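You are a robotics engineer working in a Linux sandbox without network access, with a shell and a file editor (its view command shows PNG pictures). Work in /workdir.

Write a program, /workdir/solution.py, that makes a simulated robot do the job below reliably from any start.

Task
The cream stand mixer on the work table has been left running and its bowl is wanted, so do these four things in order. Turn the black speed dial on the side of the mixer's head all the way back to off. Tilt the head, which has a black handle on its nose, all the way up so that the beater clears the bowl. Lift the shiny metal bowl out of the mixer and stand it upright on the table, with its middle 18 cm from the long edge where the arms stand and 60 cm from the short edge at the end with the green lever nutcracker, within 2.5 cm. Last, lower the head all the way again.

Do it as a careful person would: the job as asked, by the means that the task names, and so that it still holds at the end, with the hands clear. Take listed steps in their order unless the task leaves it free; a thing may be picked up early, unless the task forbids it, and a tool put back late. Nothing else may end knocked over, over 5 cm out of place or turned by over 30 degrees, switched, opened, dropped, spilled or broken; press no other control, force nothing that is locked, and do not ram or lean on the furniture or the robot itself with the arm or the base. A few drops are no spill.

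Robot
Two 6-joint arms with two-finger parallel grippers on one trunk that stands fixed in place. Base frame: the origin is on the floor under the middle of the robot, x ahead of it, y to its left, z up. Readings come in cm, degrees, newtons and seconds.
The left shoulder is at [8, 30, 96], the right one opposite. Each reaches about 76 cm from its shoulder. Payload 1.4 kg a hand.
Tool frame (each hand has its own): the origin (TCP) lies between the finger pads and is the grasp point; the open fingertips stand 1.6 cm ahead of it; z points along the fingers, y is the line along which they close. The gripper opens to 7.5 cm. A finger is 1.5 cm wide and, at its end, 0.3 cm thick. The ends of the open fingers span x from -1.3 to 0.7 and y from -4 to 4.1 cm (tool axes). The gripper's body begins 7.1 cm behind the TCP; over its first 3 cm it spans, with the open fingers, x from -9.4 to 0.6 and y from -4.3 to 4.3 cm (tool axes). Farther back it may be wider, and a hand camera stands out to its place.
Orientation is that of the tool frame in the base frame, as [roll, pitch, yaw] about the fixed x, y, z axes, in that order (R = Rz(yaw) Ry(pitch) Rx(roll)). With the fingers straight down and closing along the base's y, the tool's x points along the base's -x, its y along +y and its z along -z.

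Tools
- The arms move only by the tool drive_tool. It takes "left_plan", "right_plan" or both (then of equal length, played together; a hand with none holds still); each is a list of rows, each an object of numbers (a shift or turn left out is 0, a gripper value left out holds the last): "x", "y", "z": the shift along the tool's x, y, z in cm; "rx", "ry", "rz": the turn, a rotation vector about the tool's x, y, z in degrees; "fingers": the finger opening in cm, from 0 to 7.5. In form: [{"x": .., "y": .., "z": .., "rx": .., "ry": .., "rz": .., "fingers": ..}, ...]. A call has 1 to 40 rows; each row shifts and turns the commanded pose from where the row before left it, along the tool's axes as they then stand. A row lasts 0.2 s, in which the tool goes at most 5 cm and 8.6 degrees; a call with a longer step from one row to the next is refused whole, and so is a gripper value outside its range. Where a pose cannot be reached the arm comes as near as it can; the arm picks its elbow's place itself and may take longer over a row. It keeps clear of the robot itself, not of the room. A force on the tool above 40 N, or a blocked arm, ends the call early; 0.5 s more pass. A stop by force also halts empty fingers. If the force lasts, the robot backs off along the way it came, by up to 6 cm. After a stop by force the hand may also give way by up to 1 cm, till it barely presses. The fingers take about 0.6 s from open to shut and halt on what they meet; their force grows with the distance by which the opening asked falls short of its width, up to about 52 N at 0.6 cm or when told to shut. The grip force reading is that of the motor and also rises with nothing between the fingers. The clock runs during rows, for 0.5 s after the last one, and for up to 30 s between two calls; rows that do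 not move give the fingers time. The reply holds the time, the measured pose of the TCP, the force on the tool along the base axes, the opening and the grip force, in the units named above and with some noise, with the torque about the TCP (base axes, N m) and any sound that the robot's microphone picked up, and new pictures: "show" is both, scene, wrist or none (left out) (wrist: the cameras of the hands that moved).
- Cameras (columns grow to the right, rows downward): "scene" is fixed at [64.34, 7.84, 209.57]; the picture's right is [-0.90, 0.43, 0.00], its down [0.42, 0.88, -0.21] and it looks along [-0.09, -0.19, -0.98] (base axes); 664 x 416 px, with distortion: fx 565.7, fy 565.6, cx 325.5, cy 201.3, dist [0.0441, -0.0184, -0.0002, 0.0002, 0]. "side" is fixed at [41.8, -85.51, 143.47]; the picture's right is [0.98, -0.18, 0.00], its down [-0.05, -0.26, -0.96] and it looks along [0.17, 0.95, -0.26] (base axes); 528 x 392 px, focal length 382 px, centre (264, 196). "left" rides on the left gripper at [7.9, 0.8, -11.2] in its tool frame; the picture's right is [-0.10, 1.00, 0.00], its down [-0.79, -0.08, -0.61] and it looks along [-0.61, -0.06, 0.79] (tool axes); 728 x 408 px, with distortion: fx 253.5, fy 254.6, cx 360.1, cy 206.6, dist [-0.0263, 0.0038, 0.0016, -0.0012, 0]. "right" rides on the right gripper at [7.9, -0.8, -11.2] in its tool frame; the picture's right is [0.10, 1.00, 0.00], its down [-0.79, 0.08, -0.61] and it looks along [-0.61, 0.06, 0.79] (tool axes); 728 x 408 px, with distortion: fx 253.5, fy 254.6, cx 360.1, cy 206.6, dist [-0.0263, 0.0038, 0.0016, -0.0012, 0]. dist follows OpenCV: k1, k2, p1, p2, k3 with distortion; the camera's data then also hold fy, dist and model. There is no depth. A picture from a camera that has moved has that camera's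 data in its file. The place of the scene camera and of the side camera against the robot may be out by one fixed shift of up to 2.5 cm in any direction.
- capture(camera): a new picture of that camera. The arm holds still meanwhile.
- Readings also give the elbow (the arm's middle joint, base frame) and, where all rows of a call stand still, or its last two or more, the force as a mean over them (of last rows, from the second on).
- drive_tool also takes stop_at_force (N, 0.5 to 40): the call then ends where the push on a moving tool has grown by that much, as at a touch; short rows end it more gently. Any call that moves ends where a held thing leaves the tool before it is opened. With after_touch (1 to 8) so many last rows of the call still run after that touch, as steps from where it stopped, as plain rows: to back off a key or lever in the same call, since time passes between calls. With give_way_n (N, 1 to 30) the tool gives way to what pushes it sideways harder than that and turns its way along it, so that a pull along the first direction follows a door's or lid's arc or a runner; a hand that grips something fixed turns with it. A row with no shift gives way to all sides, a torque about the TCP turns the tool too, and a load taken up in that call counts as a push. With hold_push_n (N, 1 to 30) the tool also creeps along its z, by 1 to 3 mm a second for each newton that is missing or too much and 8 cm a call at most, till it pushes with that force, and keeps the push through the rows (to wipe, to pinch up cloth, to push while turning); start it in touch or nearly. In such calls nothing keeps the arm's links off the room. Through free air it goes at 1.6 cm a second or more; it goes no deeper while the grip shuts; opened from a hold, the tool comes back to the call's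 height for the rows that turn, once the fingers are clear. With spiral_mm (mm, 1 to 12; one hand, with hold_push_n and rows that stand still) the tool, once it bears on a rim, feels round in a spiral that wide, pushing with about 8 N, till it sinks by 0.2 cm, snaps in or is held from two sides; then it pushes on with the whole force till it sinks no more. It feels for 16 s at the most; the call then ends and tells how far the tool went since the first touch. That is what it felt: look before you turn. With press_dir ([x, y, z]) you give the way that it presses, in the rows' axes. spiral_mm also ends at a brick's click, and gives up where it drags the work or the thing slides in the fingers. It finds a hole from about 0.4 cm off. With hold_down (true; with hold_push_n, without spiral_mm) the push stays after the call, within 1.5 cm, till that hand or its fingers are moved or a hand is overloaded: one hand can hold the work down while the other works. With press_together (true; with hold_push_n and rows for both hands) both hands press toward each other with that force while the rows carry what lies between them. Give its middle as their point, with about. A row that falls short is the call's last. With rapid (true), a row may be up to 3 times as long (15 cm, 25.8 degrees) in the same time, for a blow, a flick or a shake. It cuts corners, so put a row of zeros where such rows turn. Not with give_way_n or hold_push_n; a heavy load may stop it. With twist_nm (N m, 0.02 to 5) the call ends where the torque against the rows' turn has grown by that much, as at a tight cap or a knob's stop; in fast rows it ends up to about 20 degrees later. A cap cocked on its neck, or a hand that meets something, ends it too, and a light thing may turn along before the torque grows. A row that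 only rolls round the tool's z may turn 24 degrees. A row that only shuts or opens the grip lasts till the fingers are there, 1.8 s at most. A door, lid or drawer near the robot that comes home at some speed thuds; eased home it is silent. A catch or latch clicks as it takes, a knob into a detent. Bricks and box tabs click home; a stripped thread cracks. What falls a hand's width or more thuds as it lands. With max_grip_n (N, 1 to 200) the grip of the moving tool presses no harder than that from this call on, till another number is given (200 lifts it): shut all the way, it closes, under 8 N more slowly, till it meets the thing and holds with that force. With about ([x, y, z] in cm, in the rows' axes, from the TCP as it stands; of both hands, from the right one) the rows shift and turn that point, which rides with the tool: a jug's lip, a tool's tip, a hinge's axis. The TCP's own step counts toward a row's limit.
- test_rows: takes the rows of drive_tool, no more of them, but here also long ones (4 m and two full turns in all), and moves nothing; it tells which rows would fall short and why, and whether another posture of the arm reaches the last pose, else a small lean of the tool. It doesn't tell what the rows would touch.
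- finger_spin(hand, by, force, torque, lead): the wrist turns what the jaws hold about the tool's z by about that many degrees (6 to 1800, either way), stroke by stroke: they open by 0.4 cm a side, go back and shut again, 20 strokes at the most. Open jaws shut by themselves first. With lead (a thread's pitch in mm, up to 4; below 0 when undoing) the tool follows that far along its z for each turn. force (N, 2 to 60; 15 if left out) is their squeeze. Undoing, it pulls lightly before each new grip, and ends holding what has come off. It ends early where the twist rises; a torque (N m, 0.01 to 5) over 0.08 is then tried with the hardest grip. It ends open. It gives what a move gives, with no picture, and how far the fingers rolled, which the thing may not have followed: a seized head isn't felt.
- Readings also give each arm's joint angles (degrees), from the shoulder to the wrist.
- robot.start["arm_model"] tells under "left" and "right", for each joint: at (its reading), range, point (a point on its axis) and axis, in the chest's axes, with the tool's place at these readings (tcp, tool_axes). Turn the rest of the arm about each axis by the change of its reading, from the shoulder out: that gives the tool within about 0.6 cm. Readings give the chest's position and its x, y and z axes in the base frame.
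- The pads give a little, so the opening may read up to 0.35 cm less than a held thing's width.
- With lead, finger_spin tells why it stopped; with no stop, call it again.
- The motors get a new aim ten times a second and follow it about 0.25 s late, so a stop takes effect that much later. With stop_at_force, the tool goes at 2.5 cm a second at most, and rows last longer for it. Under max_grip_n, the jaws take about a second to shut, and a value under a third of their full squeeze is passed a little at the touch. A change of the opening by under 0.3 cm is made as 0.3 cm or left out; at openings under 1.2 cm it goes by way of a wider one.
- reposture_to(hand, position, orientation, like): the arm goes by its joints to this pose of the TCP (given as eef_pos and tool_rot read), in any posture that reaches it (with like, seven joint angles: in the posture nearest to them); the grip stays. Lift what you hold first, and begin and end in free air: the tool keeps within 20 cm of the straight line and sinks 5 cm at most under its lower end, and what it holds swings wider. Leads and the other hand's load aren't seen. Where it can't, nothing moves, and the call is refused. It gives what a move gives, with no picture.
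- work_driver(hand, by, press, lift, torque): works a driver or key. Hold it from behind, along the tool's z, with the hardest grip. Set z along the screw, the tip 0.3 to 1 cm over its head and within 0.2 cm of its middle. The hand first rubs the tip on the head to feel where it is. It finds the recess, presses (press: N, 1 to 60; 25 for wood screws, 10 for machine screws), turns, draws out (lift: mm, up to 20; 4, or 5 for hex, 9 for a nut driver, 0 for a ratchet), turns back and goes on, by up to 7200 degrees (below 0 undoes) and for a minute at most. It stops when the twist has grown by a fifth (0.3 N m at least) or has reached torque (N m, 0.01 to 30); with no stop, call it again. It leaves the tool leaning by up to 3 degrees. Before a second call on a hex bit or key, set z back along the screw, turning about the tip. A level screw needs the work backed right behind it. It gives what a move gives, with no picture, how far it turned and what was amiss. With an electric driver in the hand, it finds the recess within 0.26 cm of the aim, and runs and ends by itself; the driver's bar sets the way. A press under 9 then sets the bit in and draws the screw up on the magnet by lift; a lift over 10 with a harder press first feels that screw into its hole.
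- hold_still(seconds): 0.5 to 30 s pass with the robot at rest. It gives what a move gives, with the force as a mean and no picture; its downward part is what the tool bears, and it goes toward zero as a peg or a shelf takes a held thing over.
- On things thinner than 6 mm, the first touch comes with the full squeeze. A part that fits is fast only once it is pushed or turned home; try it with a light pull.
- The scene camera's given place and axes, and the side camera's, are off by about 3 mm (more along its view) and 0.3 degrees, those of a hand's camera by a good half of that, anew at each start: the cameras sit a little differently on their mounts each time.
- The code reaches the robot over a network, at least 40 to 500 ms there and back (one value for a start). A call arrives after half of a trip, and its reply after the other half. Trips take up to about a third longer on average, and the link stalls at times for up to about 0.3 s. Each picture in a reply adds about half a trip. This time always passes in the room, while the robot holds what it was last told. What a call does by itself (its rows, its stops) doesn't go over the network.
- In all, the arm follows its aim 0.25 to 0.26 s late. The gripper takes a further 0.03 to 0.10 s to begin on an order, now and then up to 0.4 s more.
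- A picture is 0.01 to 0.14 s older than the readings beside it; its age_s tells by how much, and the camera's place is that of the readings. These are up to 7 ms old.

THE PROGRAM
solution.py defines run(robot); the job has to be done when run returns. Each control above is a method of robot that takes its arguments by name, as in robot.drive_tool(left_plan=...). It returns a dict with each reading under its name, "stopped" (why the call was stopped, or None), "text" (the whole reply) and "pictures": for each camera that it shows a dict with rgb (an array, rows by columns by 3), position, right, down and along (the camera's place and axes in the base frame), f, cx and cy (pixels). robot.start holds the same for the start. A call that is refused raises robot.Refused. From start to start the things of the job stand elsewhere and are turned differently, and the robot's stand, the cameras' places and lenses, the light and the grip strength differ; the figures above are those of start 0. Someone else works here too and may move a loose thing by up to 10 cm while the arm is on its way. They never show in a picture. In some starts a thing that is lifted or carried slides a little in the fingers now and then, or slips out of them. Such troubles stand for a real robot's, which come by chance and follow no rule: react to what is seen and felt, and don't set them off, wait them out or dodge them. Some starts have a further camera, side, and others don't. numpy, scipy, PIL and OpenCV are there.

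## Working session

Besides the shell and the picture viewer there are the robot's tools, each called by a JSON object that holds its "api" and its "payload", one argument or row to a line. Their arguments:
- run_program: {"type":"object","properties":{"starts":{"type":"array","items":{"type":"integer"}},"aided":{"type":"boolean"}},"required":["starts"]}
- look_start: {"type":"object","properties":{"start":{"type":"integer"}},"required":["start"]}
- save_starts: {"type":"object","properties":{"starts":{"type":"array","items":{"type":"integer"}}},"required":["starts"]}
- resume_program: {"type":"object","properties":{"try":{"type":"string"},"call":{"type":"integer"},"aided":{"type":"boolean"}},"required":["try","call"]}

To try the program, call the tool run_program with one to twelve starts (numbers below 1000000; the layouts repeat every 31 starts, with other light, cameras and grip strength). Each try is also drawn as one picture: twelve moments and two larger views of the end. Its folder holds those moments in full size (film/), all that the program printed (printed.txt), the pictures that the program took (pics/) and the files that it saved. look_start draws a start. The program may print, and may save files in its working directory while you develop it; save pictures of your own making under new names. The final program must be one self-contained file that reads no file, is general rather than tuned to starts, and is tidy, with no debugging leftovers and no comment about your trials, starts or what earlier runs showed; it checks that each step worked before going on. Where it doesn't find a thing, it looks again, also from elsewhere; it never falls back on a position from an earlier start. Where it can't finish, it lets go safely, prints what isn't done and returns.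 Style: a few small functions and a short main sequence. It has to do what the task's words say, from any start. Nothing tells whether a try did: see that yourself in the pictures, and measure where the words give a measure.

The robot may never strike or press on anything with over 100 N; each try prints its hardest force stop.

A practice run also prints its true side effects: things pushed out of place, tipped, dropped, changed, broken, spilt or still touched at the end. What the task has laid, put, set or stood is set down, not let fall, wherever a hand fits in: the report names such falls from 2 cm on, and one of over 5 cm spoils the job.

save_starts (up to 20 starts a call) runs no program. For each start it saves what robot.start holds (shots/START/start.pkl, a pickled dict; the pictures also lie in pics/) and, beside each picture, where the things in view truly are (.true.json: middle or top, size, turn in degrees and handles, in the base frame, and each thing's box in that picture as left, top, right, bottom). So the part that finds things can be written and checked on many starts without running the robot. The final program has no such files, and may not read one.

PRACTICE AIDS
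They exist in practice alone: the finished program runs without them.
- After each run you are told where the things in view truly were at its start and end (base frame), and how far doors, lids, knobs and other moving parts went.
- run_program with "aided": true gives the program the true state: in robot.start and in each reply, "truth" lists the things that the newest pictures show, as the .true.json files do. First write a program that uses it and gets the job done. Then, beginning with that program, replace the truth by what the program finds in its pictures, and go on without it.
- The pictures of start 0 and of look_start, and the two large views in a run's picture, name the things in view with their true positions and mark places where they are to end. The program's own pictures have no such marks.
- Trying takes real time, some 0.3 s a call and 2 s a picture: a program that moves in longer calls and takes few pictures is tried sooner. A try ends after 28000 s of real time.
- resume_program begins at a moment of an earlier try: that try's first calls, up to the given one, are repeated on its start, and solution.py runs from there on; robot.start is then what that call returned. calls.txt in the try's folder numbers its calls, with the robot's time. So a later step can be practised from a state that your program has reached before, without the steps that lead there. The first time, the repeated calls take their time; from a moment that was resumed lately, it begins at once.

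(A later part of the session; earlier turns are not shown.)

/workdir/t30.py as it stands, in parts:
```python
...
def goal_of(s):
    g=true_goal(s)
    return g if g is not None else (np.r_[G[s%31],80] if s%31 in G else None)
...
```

{"api": "run_program", "payload": {
  "starts": [2016,2049,2082,2115,2148,2181,2214,2247,2280,2313,2346,2379]
}}

```text
start 2016: the program ran to its end; ended at 190 s after 125 calls; force stops 0; side effects: none; picture: runs/037_start2016/film.png
truly, at the start (base frame, cm): stand mixer speed dial middle [69.9, -20.4, 108.8], turned to 60.0 degrees (shut 0.0, open 120.0); stand mixer head middle [69.8, -9.9, 108.6], turned to -0.0 degrees (shut 0.0, open 50.0); mixer bowl middle [62.8, -5.5, 91.6], turned -135.0 degrees; work table top [90.0, -35.0, 80.0], turned -90.0 degrees; stand mixer beater middle [64.1, -4.3, 93.1], turned to 2967.0 degrees (shut 0.0, open 180.0); stand mixer middle [69.0, -9.2, 91.2], turned -135.0 degrees; daisy head middle [80.5, 30.3, 80.7], turned -50.0 degrees; daisy head middle [82.0, 17.3, 80.7], turned 30.0 degrees
truly, at the end (base frame, cm): stand mixer speed dial middle [69.9, -20.4, 108.8], turned to 0.0 degrees (shut 0.0, open 120.0); stand mixer head middle [69.8, -9.9, 108.6], turned to -0.0 degrees (shut 0.0, open 50.0); mixer bowl middle [63.9, 19.5, 87.5], turned -135.0 degrees; work table top [90.0, -35.0, 80.0], turned -90.0 degrees; stand mixer beater middle [64.1, -4.2, 93.1], turned to 15020.4 degrees (shut 0.0, open 180.0); stand mixer middle [69.0, -9.2, 91.2], turned -135.0 degrees
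truly, parts that move: stand mixer speed dial turns from 0 (shut) to 120 (open) degrees: 60 at the start, -0 to 60 on the way, 0 at the end; stand mixer head turns from 0 (shut) to 50 (open) degrees: -0 at the start, -0 to 50 on the way, -0 at the end; stand mixer beater turns from 0 (shut) to 180 (open) degrees: 2967 at the start, 2967 to 15020.4 on the way, 15020.4 at the end; typewriter Z key slides from 0 (shut) to 12 (open) mm: -0 at the start, -0 to -0 on the way, -0 at the end; typewriter A key slides from 0 (shut) to 12 (open) mm: -0 at the start, -0 to -0 on the way, -0 at the end; typewriter Q key slides from 0 (shut) to 12 (open) mm: -0 at the start, -0 to -0 on the way, -0 at the end; typewriter X key slides from 0 (shut) to 12 (open) mm: -0 at the start, -0 to -0 on the way, -0 at the end; typewriter 1 key slides from 0 (shut) to 12 (open) mm: -0 at the start, -0 to -0 on the way, -0 at the end
Done: find the mixer and the bowl's place
Done: turn the dial to off
Done: tilt the head up
Done: stand the bowl on the table
Done: lower the head
Done: see that the bowl is still in its place

start 2049: the program ran to its end; ended at 207 s after 131 calls; force stops 0; side effects: none; picture: runs/037_start2049/film.png
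truly, at the start (base frame, cm): stand mixer speed dial middle [69.9, -29.8, 108.8], turned to 60.0 degrees (shut 0.0, open 120.0); stand mixer head middle [69.8, -19.3, 108.6], turned to -0.0 degrees (shut 0.0, open 50.0); mixer bowl middle [62.8, -14.9, 91.6], turned -135.0 degrees; work table top [90.0, -35.0, 80.0], turned -90.0 degrees; stand mixer beater middle [64.1, -13.7, 93.1], turned to 2952.6 degrees (shut 0.0, open 180.0); stand mixer middle [69.0, -18.6, 91.2], turned -135.0 degrees; daisy head middle [80.5, 20.9, 80.7], turned -50.0 degrees; daisy head middle [84.0, 27.4, 80.7], turned -90.0 degrees
truly, at the end (base frame, cm): stand mixer speed dial middle [69.9, -29.8, 108.8], turned to 0.0 degrees (shut 0.0, open 120.0); stand mixer head middle [69.8, -19.3, 108.6], turned to -0.0 degrees (shut 0.0, open 50.0); mixer bowl middle [64.4, 19.5, 87.5], turned -150.0 degrees; work table top [90.0, -35.0, 80.0], turned -90.0 degrees; stand mixer beater middle [64.1, -13.6, 93.1], turned to 16035.6 degrees (shut 0.0, open 180.0); stand mixer middle [69.0, -18.6, 91.2], turned -135.0 degrees
truly, parts that move: stand mixer speed dial turns from 0 (shut) to 120 (open) degrees: 60 at the start, -0 to 60.2 on the way, 0 at the end; stand mixer head turns from 0 (shut) to 50 (open) degrees: -0 at the start, -0 to 50 on the way, -0 at the end; stand mixer beater turns from 0 (shut) to 180 (open) degrees: 2952.6 at the start, 2952.6 to 16035.6 on the way, 16035.6 at the end; typewriter Z key slides from 0 (shut) to 12 (open) mm: -0 at the start, -0 to -0 on the way, -0 at the end; typewriter A key slides from 0 (shut) to 12 (open) mm: -0 at the start, -0 to -0 on the way, -0 at the end; typewriter X key slides from 0 (shut) to 12 (open) mm: -0 at the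 start, -0 to -0 on the way, -0 at the end; typewriter S key slides from 0 (shut) to 12 (open) mm: -0 at the start, -0 to -0 on the way, -0 at the end; typewriter Q key slides from 0 (shut) to 12 (open) mm: -0 at the start, -0 to -0 on the way, -0 at the end
Done: find the mixer and the bowl's place
Done: turn the dial to off
Done: tilt the head up
Done: stand the bowl on the table
Done: lower the head
Done: see that the bowl is still in its place

start 2082: the program ran to its end; ended at 212 s after 134 calls; force stops 0; side effects: none; picture: runs/037_start2082/film.png
truly, at the start (base frame, cm): stand mixer speed dial middle [69.9, -8.5, 108.8], turned to 60.0 degrees (shut 0.0, open 120.0); stand mixer head middle [69.8, 2.0, 108.6], turned to -0.0 degrees (shut 0.0, open 50.0); mixer bowl middle [62.8, 6.4, 91.6], turned -135.0 degrees; work table top [90.0, -25.0, 80.0], turned -90.0 degrees; stand mixer beater middle [64.1, 7.6, 93.1], turned to 2952.6 degrees (shut 0.0, open 180.0); daisy head middle [82.0, 29.2, 80.7], turned 30.0 degrees; daisy head middle [80.5, 42.2, 80.7], turned -50.0 degrees; stand mixer middle [69.0, 2.7, 91.2], turned -135.0 degrees
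truly, at the end (base frame, cm): stand mixer speed dial middle [69.9, -8.5, 108.8], turned to 0.0 degrees (shut 0.0, open 120.0); stand mixer head middle [69.8, 2.0, 108.6], turned to -0.0 degrees (shut 0.0, open 50.0); mixer bowl middle [64.5, 29.6, 87.5], turned -135.0 degrees; work table top [90.0, -25.0, 80.0], turned -90.0 degrees; stand mixer beater middle [64.1, 7.7, 93.1], turned to 16093.2 degrees (shut 0.0, open 180.0); stand mixer middle [69.0, 2.7, 91.2], turned -135.0 degrees
truly, parts that move: stand mixer speed dial turns from 0 (shut) to 120 (open) degrees: 60 at the start, -0 to 60 on the way, 0 at the end; stand mixer head turns from 0 (shut) to 50 (open) degrees: -0 at the start, -0 to 50 on the way, -0 at the end; stand mixer beater turns from 0 (shut) to 180 (open) degrees: 2952.6 at the start, 2952.6 to 16093.2 on the way, 16093.2 at the end; typewriter Z key slides from 0 (shut) to 12 (open) mm: -0 at the start, -0 to -0 on the way, -0 at the end; typewriter A key slides from 0 (shut) to 12 (open) mm: -0 at the start, -0 to -0 on the way, -0 at the end; typewriter Q key slides from 0 (shut) to 12 (open) mm: -0 at the start, -0 to -0 on the way, -0 at the end; flower press crank turns from 0 (shut) to 1800 (open) degrees: 0 at the start, 0 to 0 on the way, 0 at the end
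Done: find the mixer and the bowl's place
Done: turn the dial to off
Done: tilt the head up
Done: stand the bowl on the table
Done: lower the head
Done: see that the bowl is still in its place

start 2115: the program ran to its end; ended at 197 s after 127 calls; force stops 0; side effects: none; picture: runs/037_start2115/film.png
truly, at the start (base frame, cm): stand mixer speed dial middle [69.9, -19.1, 108.8], turned to 60.0 degrees (shut 0.0, open 120.0); stand mixer head middle [69.8, -8.6, 108.6], turned to -0.0 degrees (shut 0.0, open 50.0); mixer bowl middle [62.8, -4.2, 91.6], turned -135.0 degrees; work table top [90.0, -35.0, 80.0], turned -90.0 degrees; stand mixer beater middle [64.1, -3.0, 93.1], turned to 2952.6 degrees (shut 0.0, open 180.0); stand mixer middle [69.0, -7.9, 91.2], turned -135.0 degrees; daisy head middle [80.5, 31.6, 80.7], turned -50.0 degrees; daisy head middle [82.0, 18.6, 80.7], turned 30.0 degrees
truly, at the end (base frame, cm): stand mixer speed dial middle [69.9, -19.1, 108.8], turned to 0.0 degrees (shut 0.0, open 120.0); stand mixer head middle [69.8, -8.6, 108.6], turned to -0.0 degrees (shut 0.0, open 50.0); mixer bowl middle [64.3, 19.7, 87.5], turned -150.0 degrees; work table top [90.0, -35.0, 80.0], turned -90.0 degrees; stand mixer beater middle [64.1, -3.0, 93.1], turned to 15502.8 degrees (shut 0.0, open 180.0); stand mixer middle [69.0, -7.9, 91.2], turned -135.0 degrees
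truly, parts that move: stand mixer speed dial turns from 0 (shut) to 120 (open) degrees: 60 at the start, -0 to 60.1 on the way, 0 at the end; stand mixer head turns from 0 (shut) to 50 (open) degrees: -0 at the start, -0 to 50 on the way, -0 at the end; stand mixer beater turns from 0 (shut) to 180 (open) degrees: 2952.6 at the start, 2952.6 to 15502.8 on the way, 15502.8 at the end; typewriter Z key slides from 0 (shut) to 12 (open) mm: -0 at the start, -0 to -0 on the way, -0 at the end; typewriter A key slides from 0 (shut) to 12 (open) mm: -0 at the start, -0 to -0 on the way, -0 at the end; typewriter Q key slides from 0 (shut) to 12 (open) mm: -0 at the start, -0 to -0 on the way, -0 at the end; typewriter 1 key slides from 0 (shut) to 12 (open) mm: -0 at the start, -0 to -0 on the way, -0 at the end; typewriter X key slides from 0 (shut) to 12 (open) mm: -0 at the start, -0 to -0 on the way, -0 at the end
Done: find the mixer and the bowl's place
Done: turn the dial to off
Done: tilt the head up
Done: stand the bowl on the table
Done: lower the head
Done: see that the bowl is still in its place

start 2148: the program ran to its end; ended at 178 s after 127 calls; force stops 0; side effects: none; picture: runs/037_start2148/film.png
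truly, at the start (base frame, cm): stand mixer speed dial middle [69.9, -20.6, 108.8], turned to 60.0 degrees (shut 0.0, open 120.0); stand mixer head middle [69.8, -10.1, 108.6], turned to -0.0 degrees (shut 0.0, open 50.0); mixer bowl middle [62.8, -5.7, 91.6], turned -135.0 degrees; work table top [90.0, -35.0, 80.0], turned -90.0 degrees; stand mixer beater middle [64.1, -4.5, 93.1], turned to 2952.6 degrees (shut 0.0, open 180.0); stand mixer middle [69.0, -9.4, 91.2], turned -135.0 degrees; daisy head middle [80.5, 30.1, 80.7], turned -50.0 degrees; daisy head middle [82.0, 17.1, 80.7], turned 30.0 degrees
truly, at the end (base frame, cm): stand mixer speed dial middle [69.9, -20.6, 108.8], turned to 0.0 degrees (shut 0.0, open 120.0); stand mixer head middle [69.8, -10.1, 108.6], turned to -0.0 degrees (shut 0.0, open 50.0); mixer bowl middle [64.3, 19.3, 87.5], turned -150.0 degrees; work table top [90.0, -35.0, 80.0], turned -90.0 degrees; stand mixer beater middle [64.0, -4.5, 93.1], turned to 14055.6 degrees (shut 0.0, open 180.0); stand mixer middle [69.0, -9.4, 91.2], turned -135.0 degrees
truly, parts that move: stand mixer speed dial turns from 0 (shut) to 120 (open) degrees: 60 at the start, -0 to 60 on the way, 0 at the end; stand mixer head turns from 0 (shut) to 50 (open) degrees: -0 at the start, -0 to 50 on the way, -0 at the end; stand mixer beater turns from 0 (shut) to 180 (open) degrees: 2952.6 at the start, 2952.6 to 14055.6 on the way, 14055.6 at the end; typewriter Z key slides from 0 (shut) to 12 (open) mm: -0 at the start, -0 to -0 on the way, -0 at the end; typewriter A key slides from 0 (shut) to 12 (open) mm: -0 at the start, -0 to -0 on the way, -0 at the end; typewriter X key slides from 0 (shut) to 12 (open) mm: -0 at the start, -0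 to -0 on the way, -0 at the end; typewriter S key slides from 0 (shut) to 12 (open) mm: -0 at the start, -0 to -0 on the way, -0 at the end; typewriter C key slides from 0 (shut) to 12 (open) mm: -0 at the start, -0 to -0 on the way, -0 at the end
Done: find the mixer and the bowl's place
Done: turn the dial to off
Done: tilt the head up
Done: stand the bowl on the table
Done: lower the head
Done: see that the bowl is still in its place

start 2181: the program ran to its end; ended at 223 s after 126 calls; force stops 0; side effects: none; picture: runs/037_start2181/film.png
truly, at the start (base frame, cm): stand mixer speed dial middle [69.9, -20.5, 108.8], turned to 60.0 degrees (shut 0.0, open 120.0); stand mixer head middle [69.8, -10.0, 108.6], turned to -0.0 degrees (shut 0.0, open 50.0); mixer bowl middle [62.8, -5.6, 91.6], turned -135.0 degrees; work table top [90.0, -35.0, 80.0], turned -90.0 degrees; stand mixer beater middle [64.1, -4.4, 93.1], turned to 2952.6 degrees (shut 0.0, open 180.0); stand mixer middle [69.0, -9.3, 91.2], turned -135.0 degrees; daisy head middle [80.5, 30.2, 80.7], turned -50.0 degrees; daisy head middle [82.0, 17.2, 80.7], turned 30.0 degrees
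truly, at the end (base frame, cm): stand mixer speed dial middle [69.9, -20.5, 108.8], turned to 0.0 degrees (shut 0.0, open 120.0); stand mixer head middle [69.8, -10.0, 108.6], turned to -0.0 degrees (shut 0.0, open 50.0); mixer bowl middle [64.0, 19.6, 87.5], turned -150.0 degrees; work table top [90.0, -35.0, 80.0], turned -90.0 degrees; stand mixer beater middle [64.1, -4.3, 93.1], turned to 17446.8 degrees (shut 0.0, open 180.0); stand mixer middle [69.0, -9.3, 91.2], turned -135.0 degrees
truly, parts that move: stand mixer speed dial turns from 0 (shut) to 120 (open) degrees: 60 at the start, -0 to 60.1 on the way, 0 at the end; stand mixer head turns from 0 (shut) to 50 (open) degrees: -0 at the start, -0 to 50 on the way, -0 at the end; stand mixer beater turns from 0 (shut) to 180 (open) degrees: 2952.6 at the start, 2952.6 to 17446.8 on the way, 17446.8 at the end; typewriter Z key slides from 0 (shut) to 12 (open) mm: -0 at the start, -0 to -0 on the way, -0 at the end; typewriter A key slides from 0 (shut) to 12 (open) mm: -0 at the start, -0 to -0 on the way, -0 at the end; typewriter X key slides from 0 (shut) to 12 (open) mm: -0 at the start, -0 to -0 on the way, -0 at the end; typewriter Q key slides from 0 (shut) to 12 (open) mm: -0 at the start, -0 to -0 on the way, -0 at the end; typewriter S key slides from 0 (shut) to 12 (open) mm: -0 at the start, -0 to -0 on the way, -0 at the end
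Done: find the mixer and the bowl's place
Done: turn the dial to off
Done: tilt the head up
Done: stand the bowl on the table
Done: lower the head
Done: see that the bowl is still in its place

start 2214: the program ran to its end; ended at 218 s after 143 calls; force stops 0; side effects: none; picture: runs/037_start2214/film.png
truly, at the start (base frame, cm): stand mixer speed dial middle [69.9, -31.1, 108.8], turned to 60.0 degrees (shut 0.0, open 120.0); stand mixer head middle [69.8, -20.6, 108.6], turned to -0.0 degrees (shut 0.0, open 50.0); mixer bowl middle [62.8, -16.2, 91.6], turned -135.0 degrees; stand mixer beater middle [64.1, -15.0, 93.1], turned to 2952.6 degrees (shut 0.0, open 180.0); stand mixer middle [69.0, -19.9, 91.2], turned -135.0 degrees; daisy head middle [80.5, 19.6, 80.7], turned -50.0 degrees
truly, at the end (base frame, cm): stand mixer speed dial middle [69.9, -31.1, 108.8], turned to 0.0 degrees (shut 0.0, open 120.0); stand mixer head middle [69.8, -20.6, 108.6], turned to -0.0 degrees (shut 0.0, open 50.0); mixer bowl middle [63.6, 20.0, 87.5], turned -148.0 degrees; stand mixer beater middle [64.1, -15.0, 93.1], turned to 14790.0 degrees (shut 0.0, open 180.0); stand mixer middle [69.0, -19.9, 91.2], turned -135.0 degrees
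truly, parts that move: stand mixer speed dial turns from 0 (shut) to 120 (open) degrees: 60 at the start, 0 to 60 on the way, 0 at the end; stand mixer head turns from 0 (shut) to 50 (open) degrees: -0 at the start, -0 to 50 on the way, -0 at the end; stand mixer beater turns from 0 (shut) to 180 (open) degrees: 2952.6 at the start, 2952.6 to 14790 on the way, 14790 at the end; typewriter Z key slides from 0 (shut) to 12 (open) mm: -0 at the start, -0 to -0 on the way, -0 at the end; typewriter X key slides from 0 (shut) to 12 (open) mm: -0 at the start, -0 to -0 on the way, -0 at the end; typewriter A key slides from 0 (shut) to 12 (open) mm: -0 at the start, -0 to -0 on the way, -0 at the end; typewriter S key slides from 0 (shut) to 12 (open) mm: -0 at the start, -0 to -0 on the way, -0 at the end; typewriter C key slides from 0 (shut) to 12 (open) mm: -0 at the start, -0 to -0 on the way, -0 at the end
Done: find the mixer and the bowl's place
Done: turn the dial to off
Done: tilt the head up
Done: stand the bowl on the table
Done: lower the head
Done: see that the bowl is still in its place

start 2247: the program ran to its end; ended at 193 s after 130 calls; force stops 0; side effects: none; picture: runs/037_start2247/film.png
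truly, at the start (base frame, cm): stand mixer speed dial middle [69.9, -23.0, 108.8], turned to 60.0 degrees (shut 0.0, open 120.0); stand mixer head middle [69.8, -12.5, 108.6], turned to -0.0 degrees (shut 0.0, open 50.0); mixer bowl middle [62.8, -8.1, 91.6], turned -135.0 degrees; work table top [90.0, -35.0, 80.0], turned -90.0 degrees; stand mixer beater middle [64.1, -6.9, 93.1], turned to 2967.0 degrees (shut 0.0, open 180.0); stand mixer middle [69.0, -11.8, 91.2], turned -135.0 degrees; daisy head middle [80.5, 27.7, 80.7], turned -50.0 degrees
truly, at the end (base frame, cm): stand mixer speed dial middle [69.9, -23.0, 108.8], turned to 0.0 degrees (shut 0.0, open 120.0); stand mixer head middle [69.8, -12.5, 108.6], turned to -0.0 degrees (shut 0.0, open 50.0); mixer bowl middle [64.4, 19.2, 87.5], turned -152.0 degrees; work table top [90.0, -35.0, 80.0], turned -90.0 degrees; stand mixer beater middle [64.1, -6.8, 93.1], turned to 14941.2 degrees (shut 0.0, open 180.0); stand mixer middle [69.0, -11.8, 91.2], turned -135.0 degrees
truly, parts that move: stand mixer speed dial turns from 0 (shut) to 120 (open) degrees: 60 at the start, -0 to 60.1 on the way, 0 at the end; stand mixer head turns from 0 (shut) to 50 (open) degrees: -0 at the start, -0 to 50 on the way, -0 at the end; stand mixer beater turns from 0 (shut) to 180 (open) degrees: 2967 at the start, 2967 to 14941.2 on the way, 14941.2 at the end; typewriter Z key slides from 0 (shut) to 12 (open) mm: -0 at the start, -0 to -0 on the way, -0 at the end; typewriter A key slides from 0 (shut) to 12 (open) mm: -0 at the start, -0 to -0 on the way, -0 at the end; typewriter X key slides from 0 (shut) to 12 (open) mm: -0 at the start, -0 to -0 on the way, -0 at the end; typewriter Q key slides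 from 0 (shut) to 12 (open) mm: -0 at the start, -0 to -0 on the way, -0 at the end; typewriter S key slides from 0 (shut) to 12 (open) mm: -0 at the start, -0 to -0 on the way, -0 at the end
Done: find the mixer and the bowl's place
Done: turn the dial to off
Done: tilt the head up
Done: stand the bowl on the table
Done: lower the head
Done: see that the bowl is still in its place

start 2280: the program ran to its end; ended at 191 s after 134 calls; force stops 0; side effects: none; picture: runs/037_start2280/film.png
truly, at the start (base frame, cm): stand mixer speed dial middle [69.9, -24.8, 108.8], turned to 60.0 degrees (shut 0.0, open 120.0); stand mixer head middle [69.8, -14.3, 108.6], turned to -0.0 degrees (shut 0.0, open 50.0); mixer bowl middle [62.8, -9.9, 91.6], turned -135.0 degrees; stand mixer beater middle [64.1, -8.7, 93.1], turned to 2967.0 degrees (shut 0.0, open 180.0); stand mixer middle [69.0, -13.6, 91.2], turned -135.0 degrees; daisy head middle [80.5, 25.9, 80.7], turned -50.0 degrees
truly, at the end (base frame, cm): stand mixer speed dial middle [69.9, -24.8, 108.8], turned to 0.0 degrees (shut 0.0, open 120.0); stand mixer head middle [69.8, -14.3, 108.6], turned to -0.0 degrees (shut 0.0, open 50.0); mixer bowl middle [64.4, 24.2, 87.5], turned -135.0 degrees; stand mixer beater middle [64.0, -8.6, 93.1], turned to 14343.6 degrees (shut 0.0, open 180.0); stand mixer middle [69.0, -13.6, 91.2], turned -135.0 degrees
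truly, parts that move: stand mixer speed dial turns from 0 (shut) to 120 (open) degrees: 60 at the start, -0 to 60.2 on the way, 0 at the end; stand mixer head turns from 0 (shut) to 50 (open) degrees: -0 at the start, -0 to 50 on the way, -0 at the end; stand mixer beater turns from 0 (shut) to 180 (open) degrees: 2967 at the start, 2967 to 14343.6 on the way, 14343.6 at the end; typewriter space bar slides from 0 (shut) to 10 (open) mm: -0 at the start, -0 to -0 on the way, -0 at the end; flower press crank turns from 0 (shut) to 1800 (open) degrees: 0 at the start, 0 to 0 on the way, 0 at the end
Done: find the mixer and the bowl's place
Done: turn the dial to off
Done: tilt the head up
Done: stand the bowl on the table
Done: lower the head
Done: see that the bowl is still in its place

start 2313: the program ran to its end; ended at 198 s after 134 calls; force stops 0; side effects: none; picture: runs/037_start2313/film.png
truly, at the start (base frame, cm): stand mixer speed dial middle [69.9, -33.9, 108.8], turned to 60.0 degrees (shut 0.0, open 120.0); stand mixer head middle [69.8, -23.4, 108.6], turned to -0.0 degrees (shut 0.0, open 50.0); mixer bowl middle [62.8, -19.0, 91.6], turned -135.0 degrees; work table top [90.0, -35.0, 80.0], turned -90.0 degrees; stand mixer beater middle [64.1, -17.8, 93.1], turned to 2952.6 degrees (shut 0.0, open 180.0); stand mixer middle [69.0, -22.7, 91.2], turned -135.0 degrees; daisy head middle [80.5, 16.8, 80.7], turned -50.0 degrees
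truly, at the end (base frame, cm): stand mixer speed dial middle [69.9, -33.9, 108.8], turned to 0.0 degrees (shut 0.0, open 120.0); stand mixer head middle [69.8, -23.4, 108.6], turned to -0.0 degrees (shut 0.0, open 50.0); mixer bowl middle [63.9, 19.6, 87.5], turned -156.0 degrees; work table top [90.0, -35.0, 80.0], turned -90.0 degrees; stand mixer beater middle [64.1, -17.8, 93.1], turned to 14876.4 degrees (shut 0.0, open 180.0); stand mixer middle [69.0, -22.7, 91.2], turned -135.0 degrees
truly, parts that move: stand mixer speed dial turns from 0 (shut) to 120 (open) degrees: 60 at the start, -0 to 60.1 on the way, 0 at the end; stand mixer head turns from 0 (shut) to 50 (open) degrees: -0 at the start, -0 to 50 on the way, -0 at the end; stand mixer beater turns from 0 (shut) to 180 (open) degrees: 2952.6 at the start, 2952.6 to 14876.4 on the way, 14876.4 at the end; typewriter Z key slides from 0 (shut) to 12 (open) mm: -0 at the start, -0 to -0 on the way, -0 at the end; typewriter X key slides from 0 (shut) to 12 (open) mm: -0 at the start, -0 to -0 on the way, -0 at the end; typewriter C key slides from 0 (shut) to 12 (open) mm: -0 at the start, -0 to -0 on the way, -0 at the end; typewriter space bar slides from 0 (shut) to 10 (open) mm: -0 at the start, -0 to -0 on the way, -0 at the end; typewriter V key slides from 0 (shut) to 12 (open) mm: -0 at the start, -0 to -0 on the way, -0 at the end
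Done: find the mixer and the bowl's place
Done: turn the dial to off
Done: tilt the head up
Done: stand the bowl on the table
Done: lower the head
Done: see that the bowl is still in its place

start 2346: the program ran to its end; ended at 240 s after 159 calls; force stops 0; side effects: none; picture: runs/037_start2346/film.png
truly, at the start (base frame, cm): stand mixer speed dial middle [69.9, -37.9, 108.8], turned to 60.0 degrees (shut 0.0, open 120.0); stand mixer head middle [69.8, -27.4, 108.6], turned to -0.0 degrees (shut 0.0, open 50.0); mixer bowl middle [62.8, -23.0, 91.6], turned -135.0 degrees; stand mixer beater middle [64.1, -21.8, 93.1], turned to 2952.6 degrees (shut 0.0, open 180.0); stand mixer middle [69.0, -26.7, 91.2], turned -135.0 degrees; daisy head middle [80.5, 12.8, 80.7], turned -50.0 degrees
truly, at the end (base frame, cm): stand mixer speed dial middle [69.9, -37.9, 108.8], turned to 0.0 degrees (shut 0.0, open 120.0); stand mixer head middle [69.8, -27.4, 108.6], turned to -0.0 degrees (shut 0.0, open 50.0); mixer bowl middle [64.5, 14.8, 87.5], turned -150.0 degrees; stand mixer beater middle [64.0, -21.8, 93.1], turned to 15459.6 degrees (shut 0.0, open 180.0); stand mixer middle [69.0, -26.7, 91.2], turned -135.0 degrees
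truly, parts that move: stand mixer speed dial turns from 0 (shut) to 120 (open) degrees: 60 at the start, -0 to 60 on the way, 0 at the end; stand mixer head turns from 0 (shut) to 50 (open) degrees: -0 at the start, -0 to 50 on the way, -0 at the end; stand mixer beater turns from 0 (shut) to 180 (open) degrees: 2952.6 at the start, 2952.6 to 15459.6 on the way, 15459.6 at the end; typewriter Z key slides from 0 (shut) to 12 (open) mm: -0 at the start, -0 to -0 on the way, -0 at the end; typewriter X key slides from 0 (shut) to 12 (open) mm: -0 at the start, -0 to -0 on the way, -0 at the end; typewriter A key slides from 0 (shut) to 12 (open) mm: -0 at the start, -0 to -0 on the way, -0 at the end; typewriter S key slides from 0 (shut) to 12 (open) mm: -0 at the start, -0 to -0 on the way, -0 at the end; typewriter C key slides from 0 (shut) to 12 (open) mm: -0 at the start, -0 to -0 on the way, -0 at the end
Done: find the mixer and the bowl's place
Done: turn the dial to off
Done: tilt the head up
Trouble: the bowl slid in the fingers
Done: stand the bowl on the table
Done: lower the head
Done: see that the bowl is still in its place

start 2379: the program ran to its end; ended at 242 s after 151 calls; force stops 0; side effects: none; picture: runs/037_start2379/film.png
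truly, at the start (base frame, cm): stand mixer speed dial middle [69.9, -26.6, 108.8], turned to 60.0 degrees (shut 0.0, open 120.0); stand mixer head middle [69.8, -16.1, 108.6], turned to -0.0 degrees (shut 0.0, open 50.0); mixer bowl middle [62.8, -11.7, 91.6], turned -135.0 degrees; work table top [90.0, -30.0, 80.0], turned -90.0 degrees; stand mixer beater middle [64.1, -10.5, 93.1], turned to 2967.0 degrees (shut 0.0, open 180.0); stand mixer middle [69.0, -15.4, 91.2], turned -135.0 degrees; daisy head middle [80.5, 24.1, 80.7], turned -50.0 degrees
truly, at the end (base frame, cm): stand mixer speed dial middle [69.9, -26.6, 108.8], turned to 0.0 degrees (shut 0.0, open 120.0); stand mixer head middle [69.8, -16.1, 108.6], turned to -0.0 degrees (shut 0.0, open 50.0); mixer bowl middle [64.0, 24.9, 87.5], turned -152.0 degrees; work table top [90.0, -30.0, 80.0], turned -90.0 degrees; stand mixer beater middle [64.0, -10.5, 93.1], turned to 16208.4 degrees (shut 0.0, open 180.0); stand mixer middle [69.0, -15.4, 91.2], turned -135.0 degrees
truly, parts that move: stand mixer speed dial turns from 0 (shut) to 120 (open) degrees: 60 at the start, -0 to 60.2 on the way, 0 at the end; stand mixer head turns from 0 (shut) to 50 (open) degrees: -0 at the start, -0 to 50 on the way, -0 at the end; stand mixer beater turns from 0 (shut) to 180 (open) degrees: 2967 at the start, 2967 to 16208.4 on the way, 16208.4 at the end; typewriter Z key slides from 0 (shut) to 12 (open) mm: -0 at the start, -0 to -0 on the way, -0 at the end; typewriter X key slides from 0 (shut) to 12 (open) mm: -0 at the start, -0 to -0 on the way, -0 at the end; typewriter A key slides from 0 (shut) to 12 (open) mm: -0 at the start, -0 to -0 on the way, -0 at the end; typewriter S key slides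 from 0 (shut) to 12 (open) mm: -0 at the start, -0 to -0 on the way, -0 at the end; typewriter C key slides from 0 (shut) to 12 (open) mm: -0 at the start, -0 to -0 on the way, -0 at the end
Done: find the mixer and the bowl's place
Done: turn the dial to off
Done: tilt the head up
Trouble: the right arm was stopped: stopped in row 8 (right hand): the held thing left the tool; the commanded pose is now the measured one
Done: stand the bowl on the table
Done: lower the head
Done: see that the bowl is still in its place
```

View /workdir/runs/037_start2379/film.png

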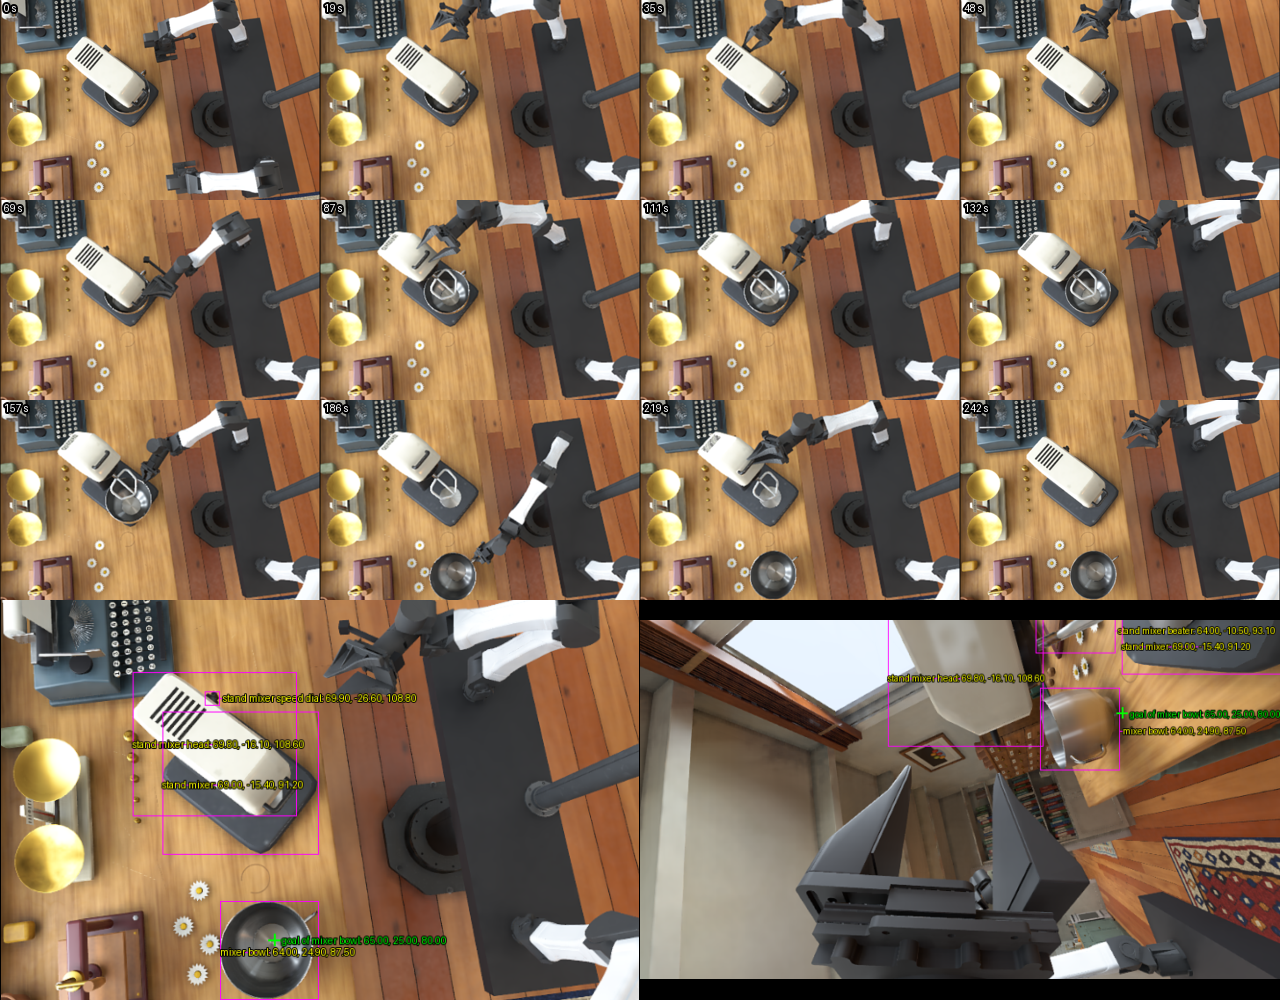

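View /workdir/runs/037_start2346/film.png

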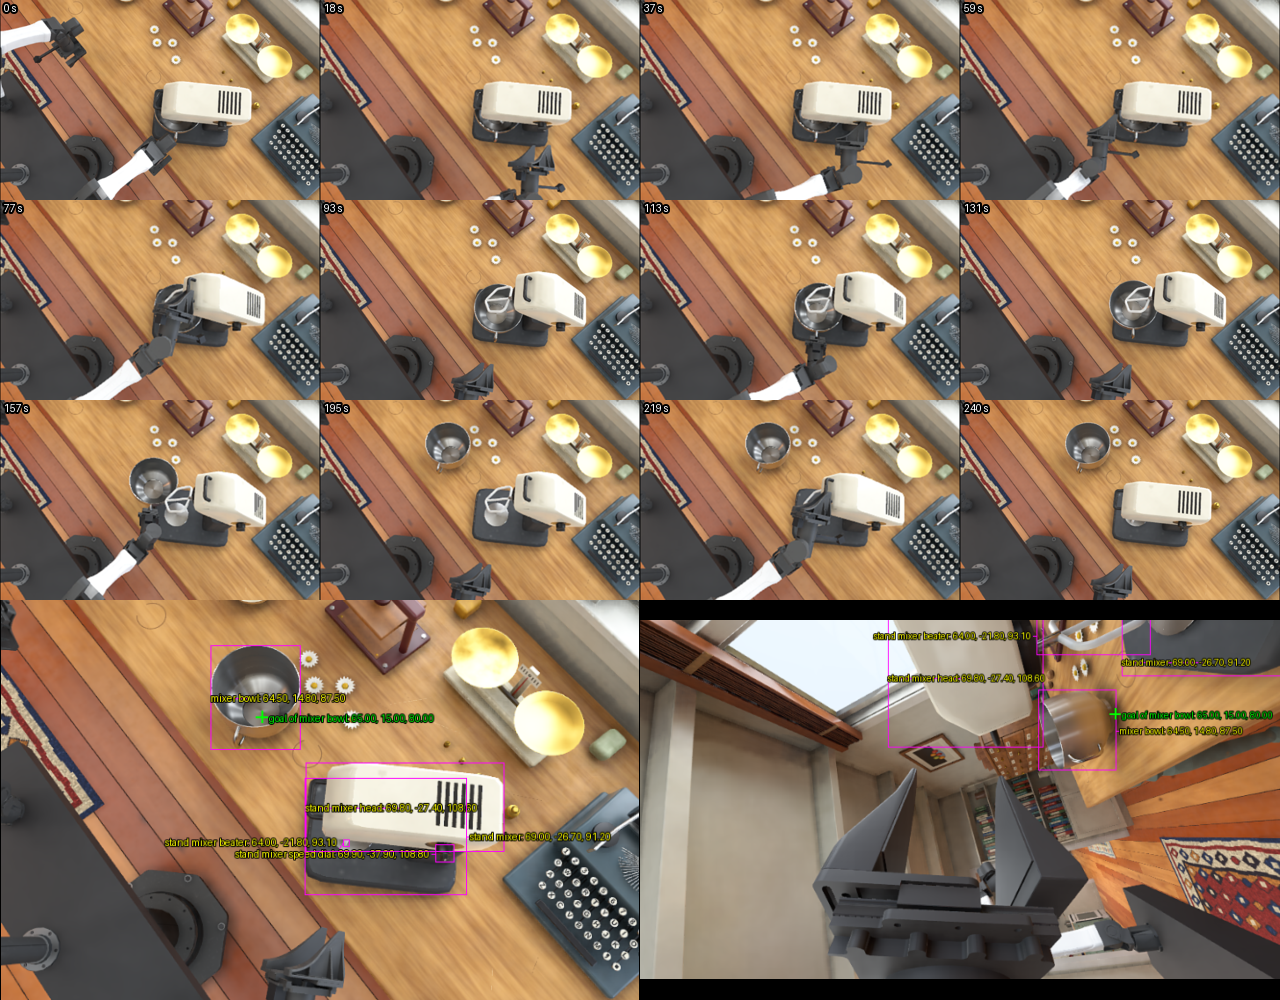

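```bash
cd /workdir && cmp solution.py runs/037_start2379/solution.py && echo "same file"; grep -nEi "truth|pickle|open\(|debug|trial|start [0-9]" solution.py; python3 - <<'EOF'
from t30 import goal_of
import numpy as np
E={2016:(63.9,19.5),2049:(64.4,19.5),2082:(64.5,29.6),2115:(64.3,19.7),2148:(64.3,19.3),2181:(64,19.6),2214:(63.6,20),2247:(64.4,19.2),2280:(64.4,24.2),2313:(63.9,19.6),2346:(64.5,14.8),2379:(64,24.9)}
print({s:(None if goal_of(s) is None else round(float(np.linalg.norm(np.array(p)-goal_of(s)[:2])),1)) for s,p in E.items()})
EOF
```

```text
same file
{2016: 1.2, 2049: 0.8, 2082: 0.6, 2115: 0.8, 2148: 1.0, 2181: 1.1, 2214: 1.4, 2247: 1.0, 2280: 1.0, 2313: 1.2, 2346: 0.5, 2379: 1.0}
```

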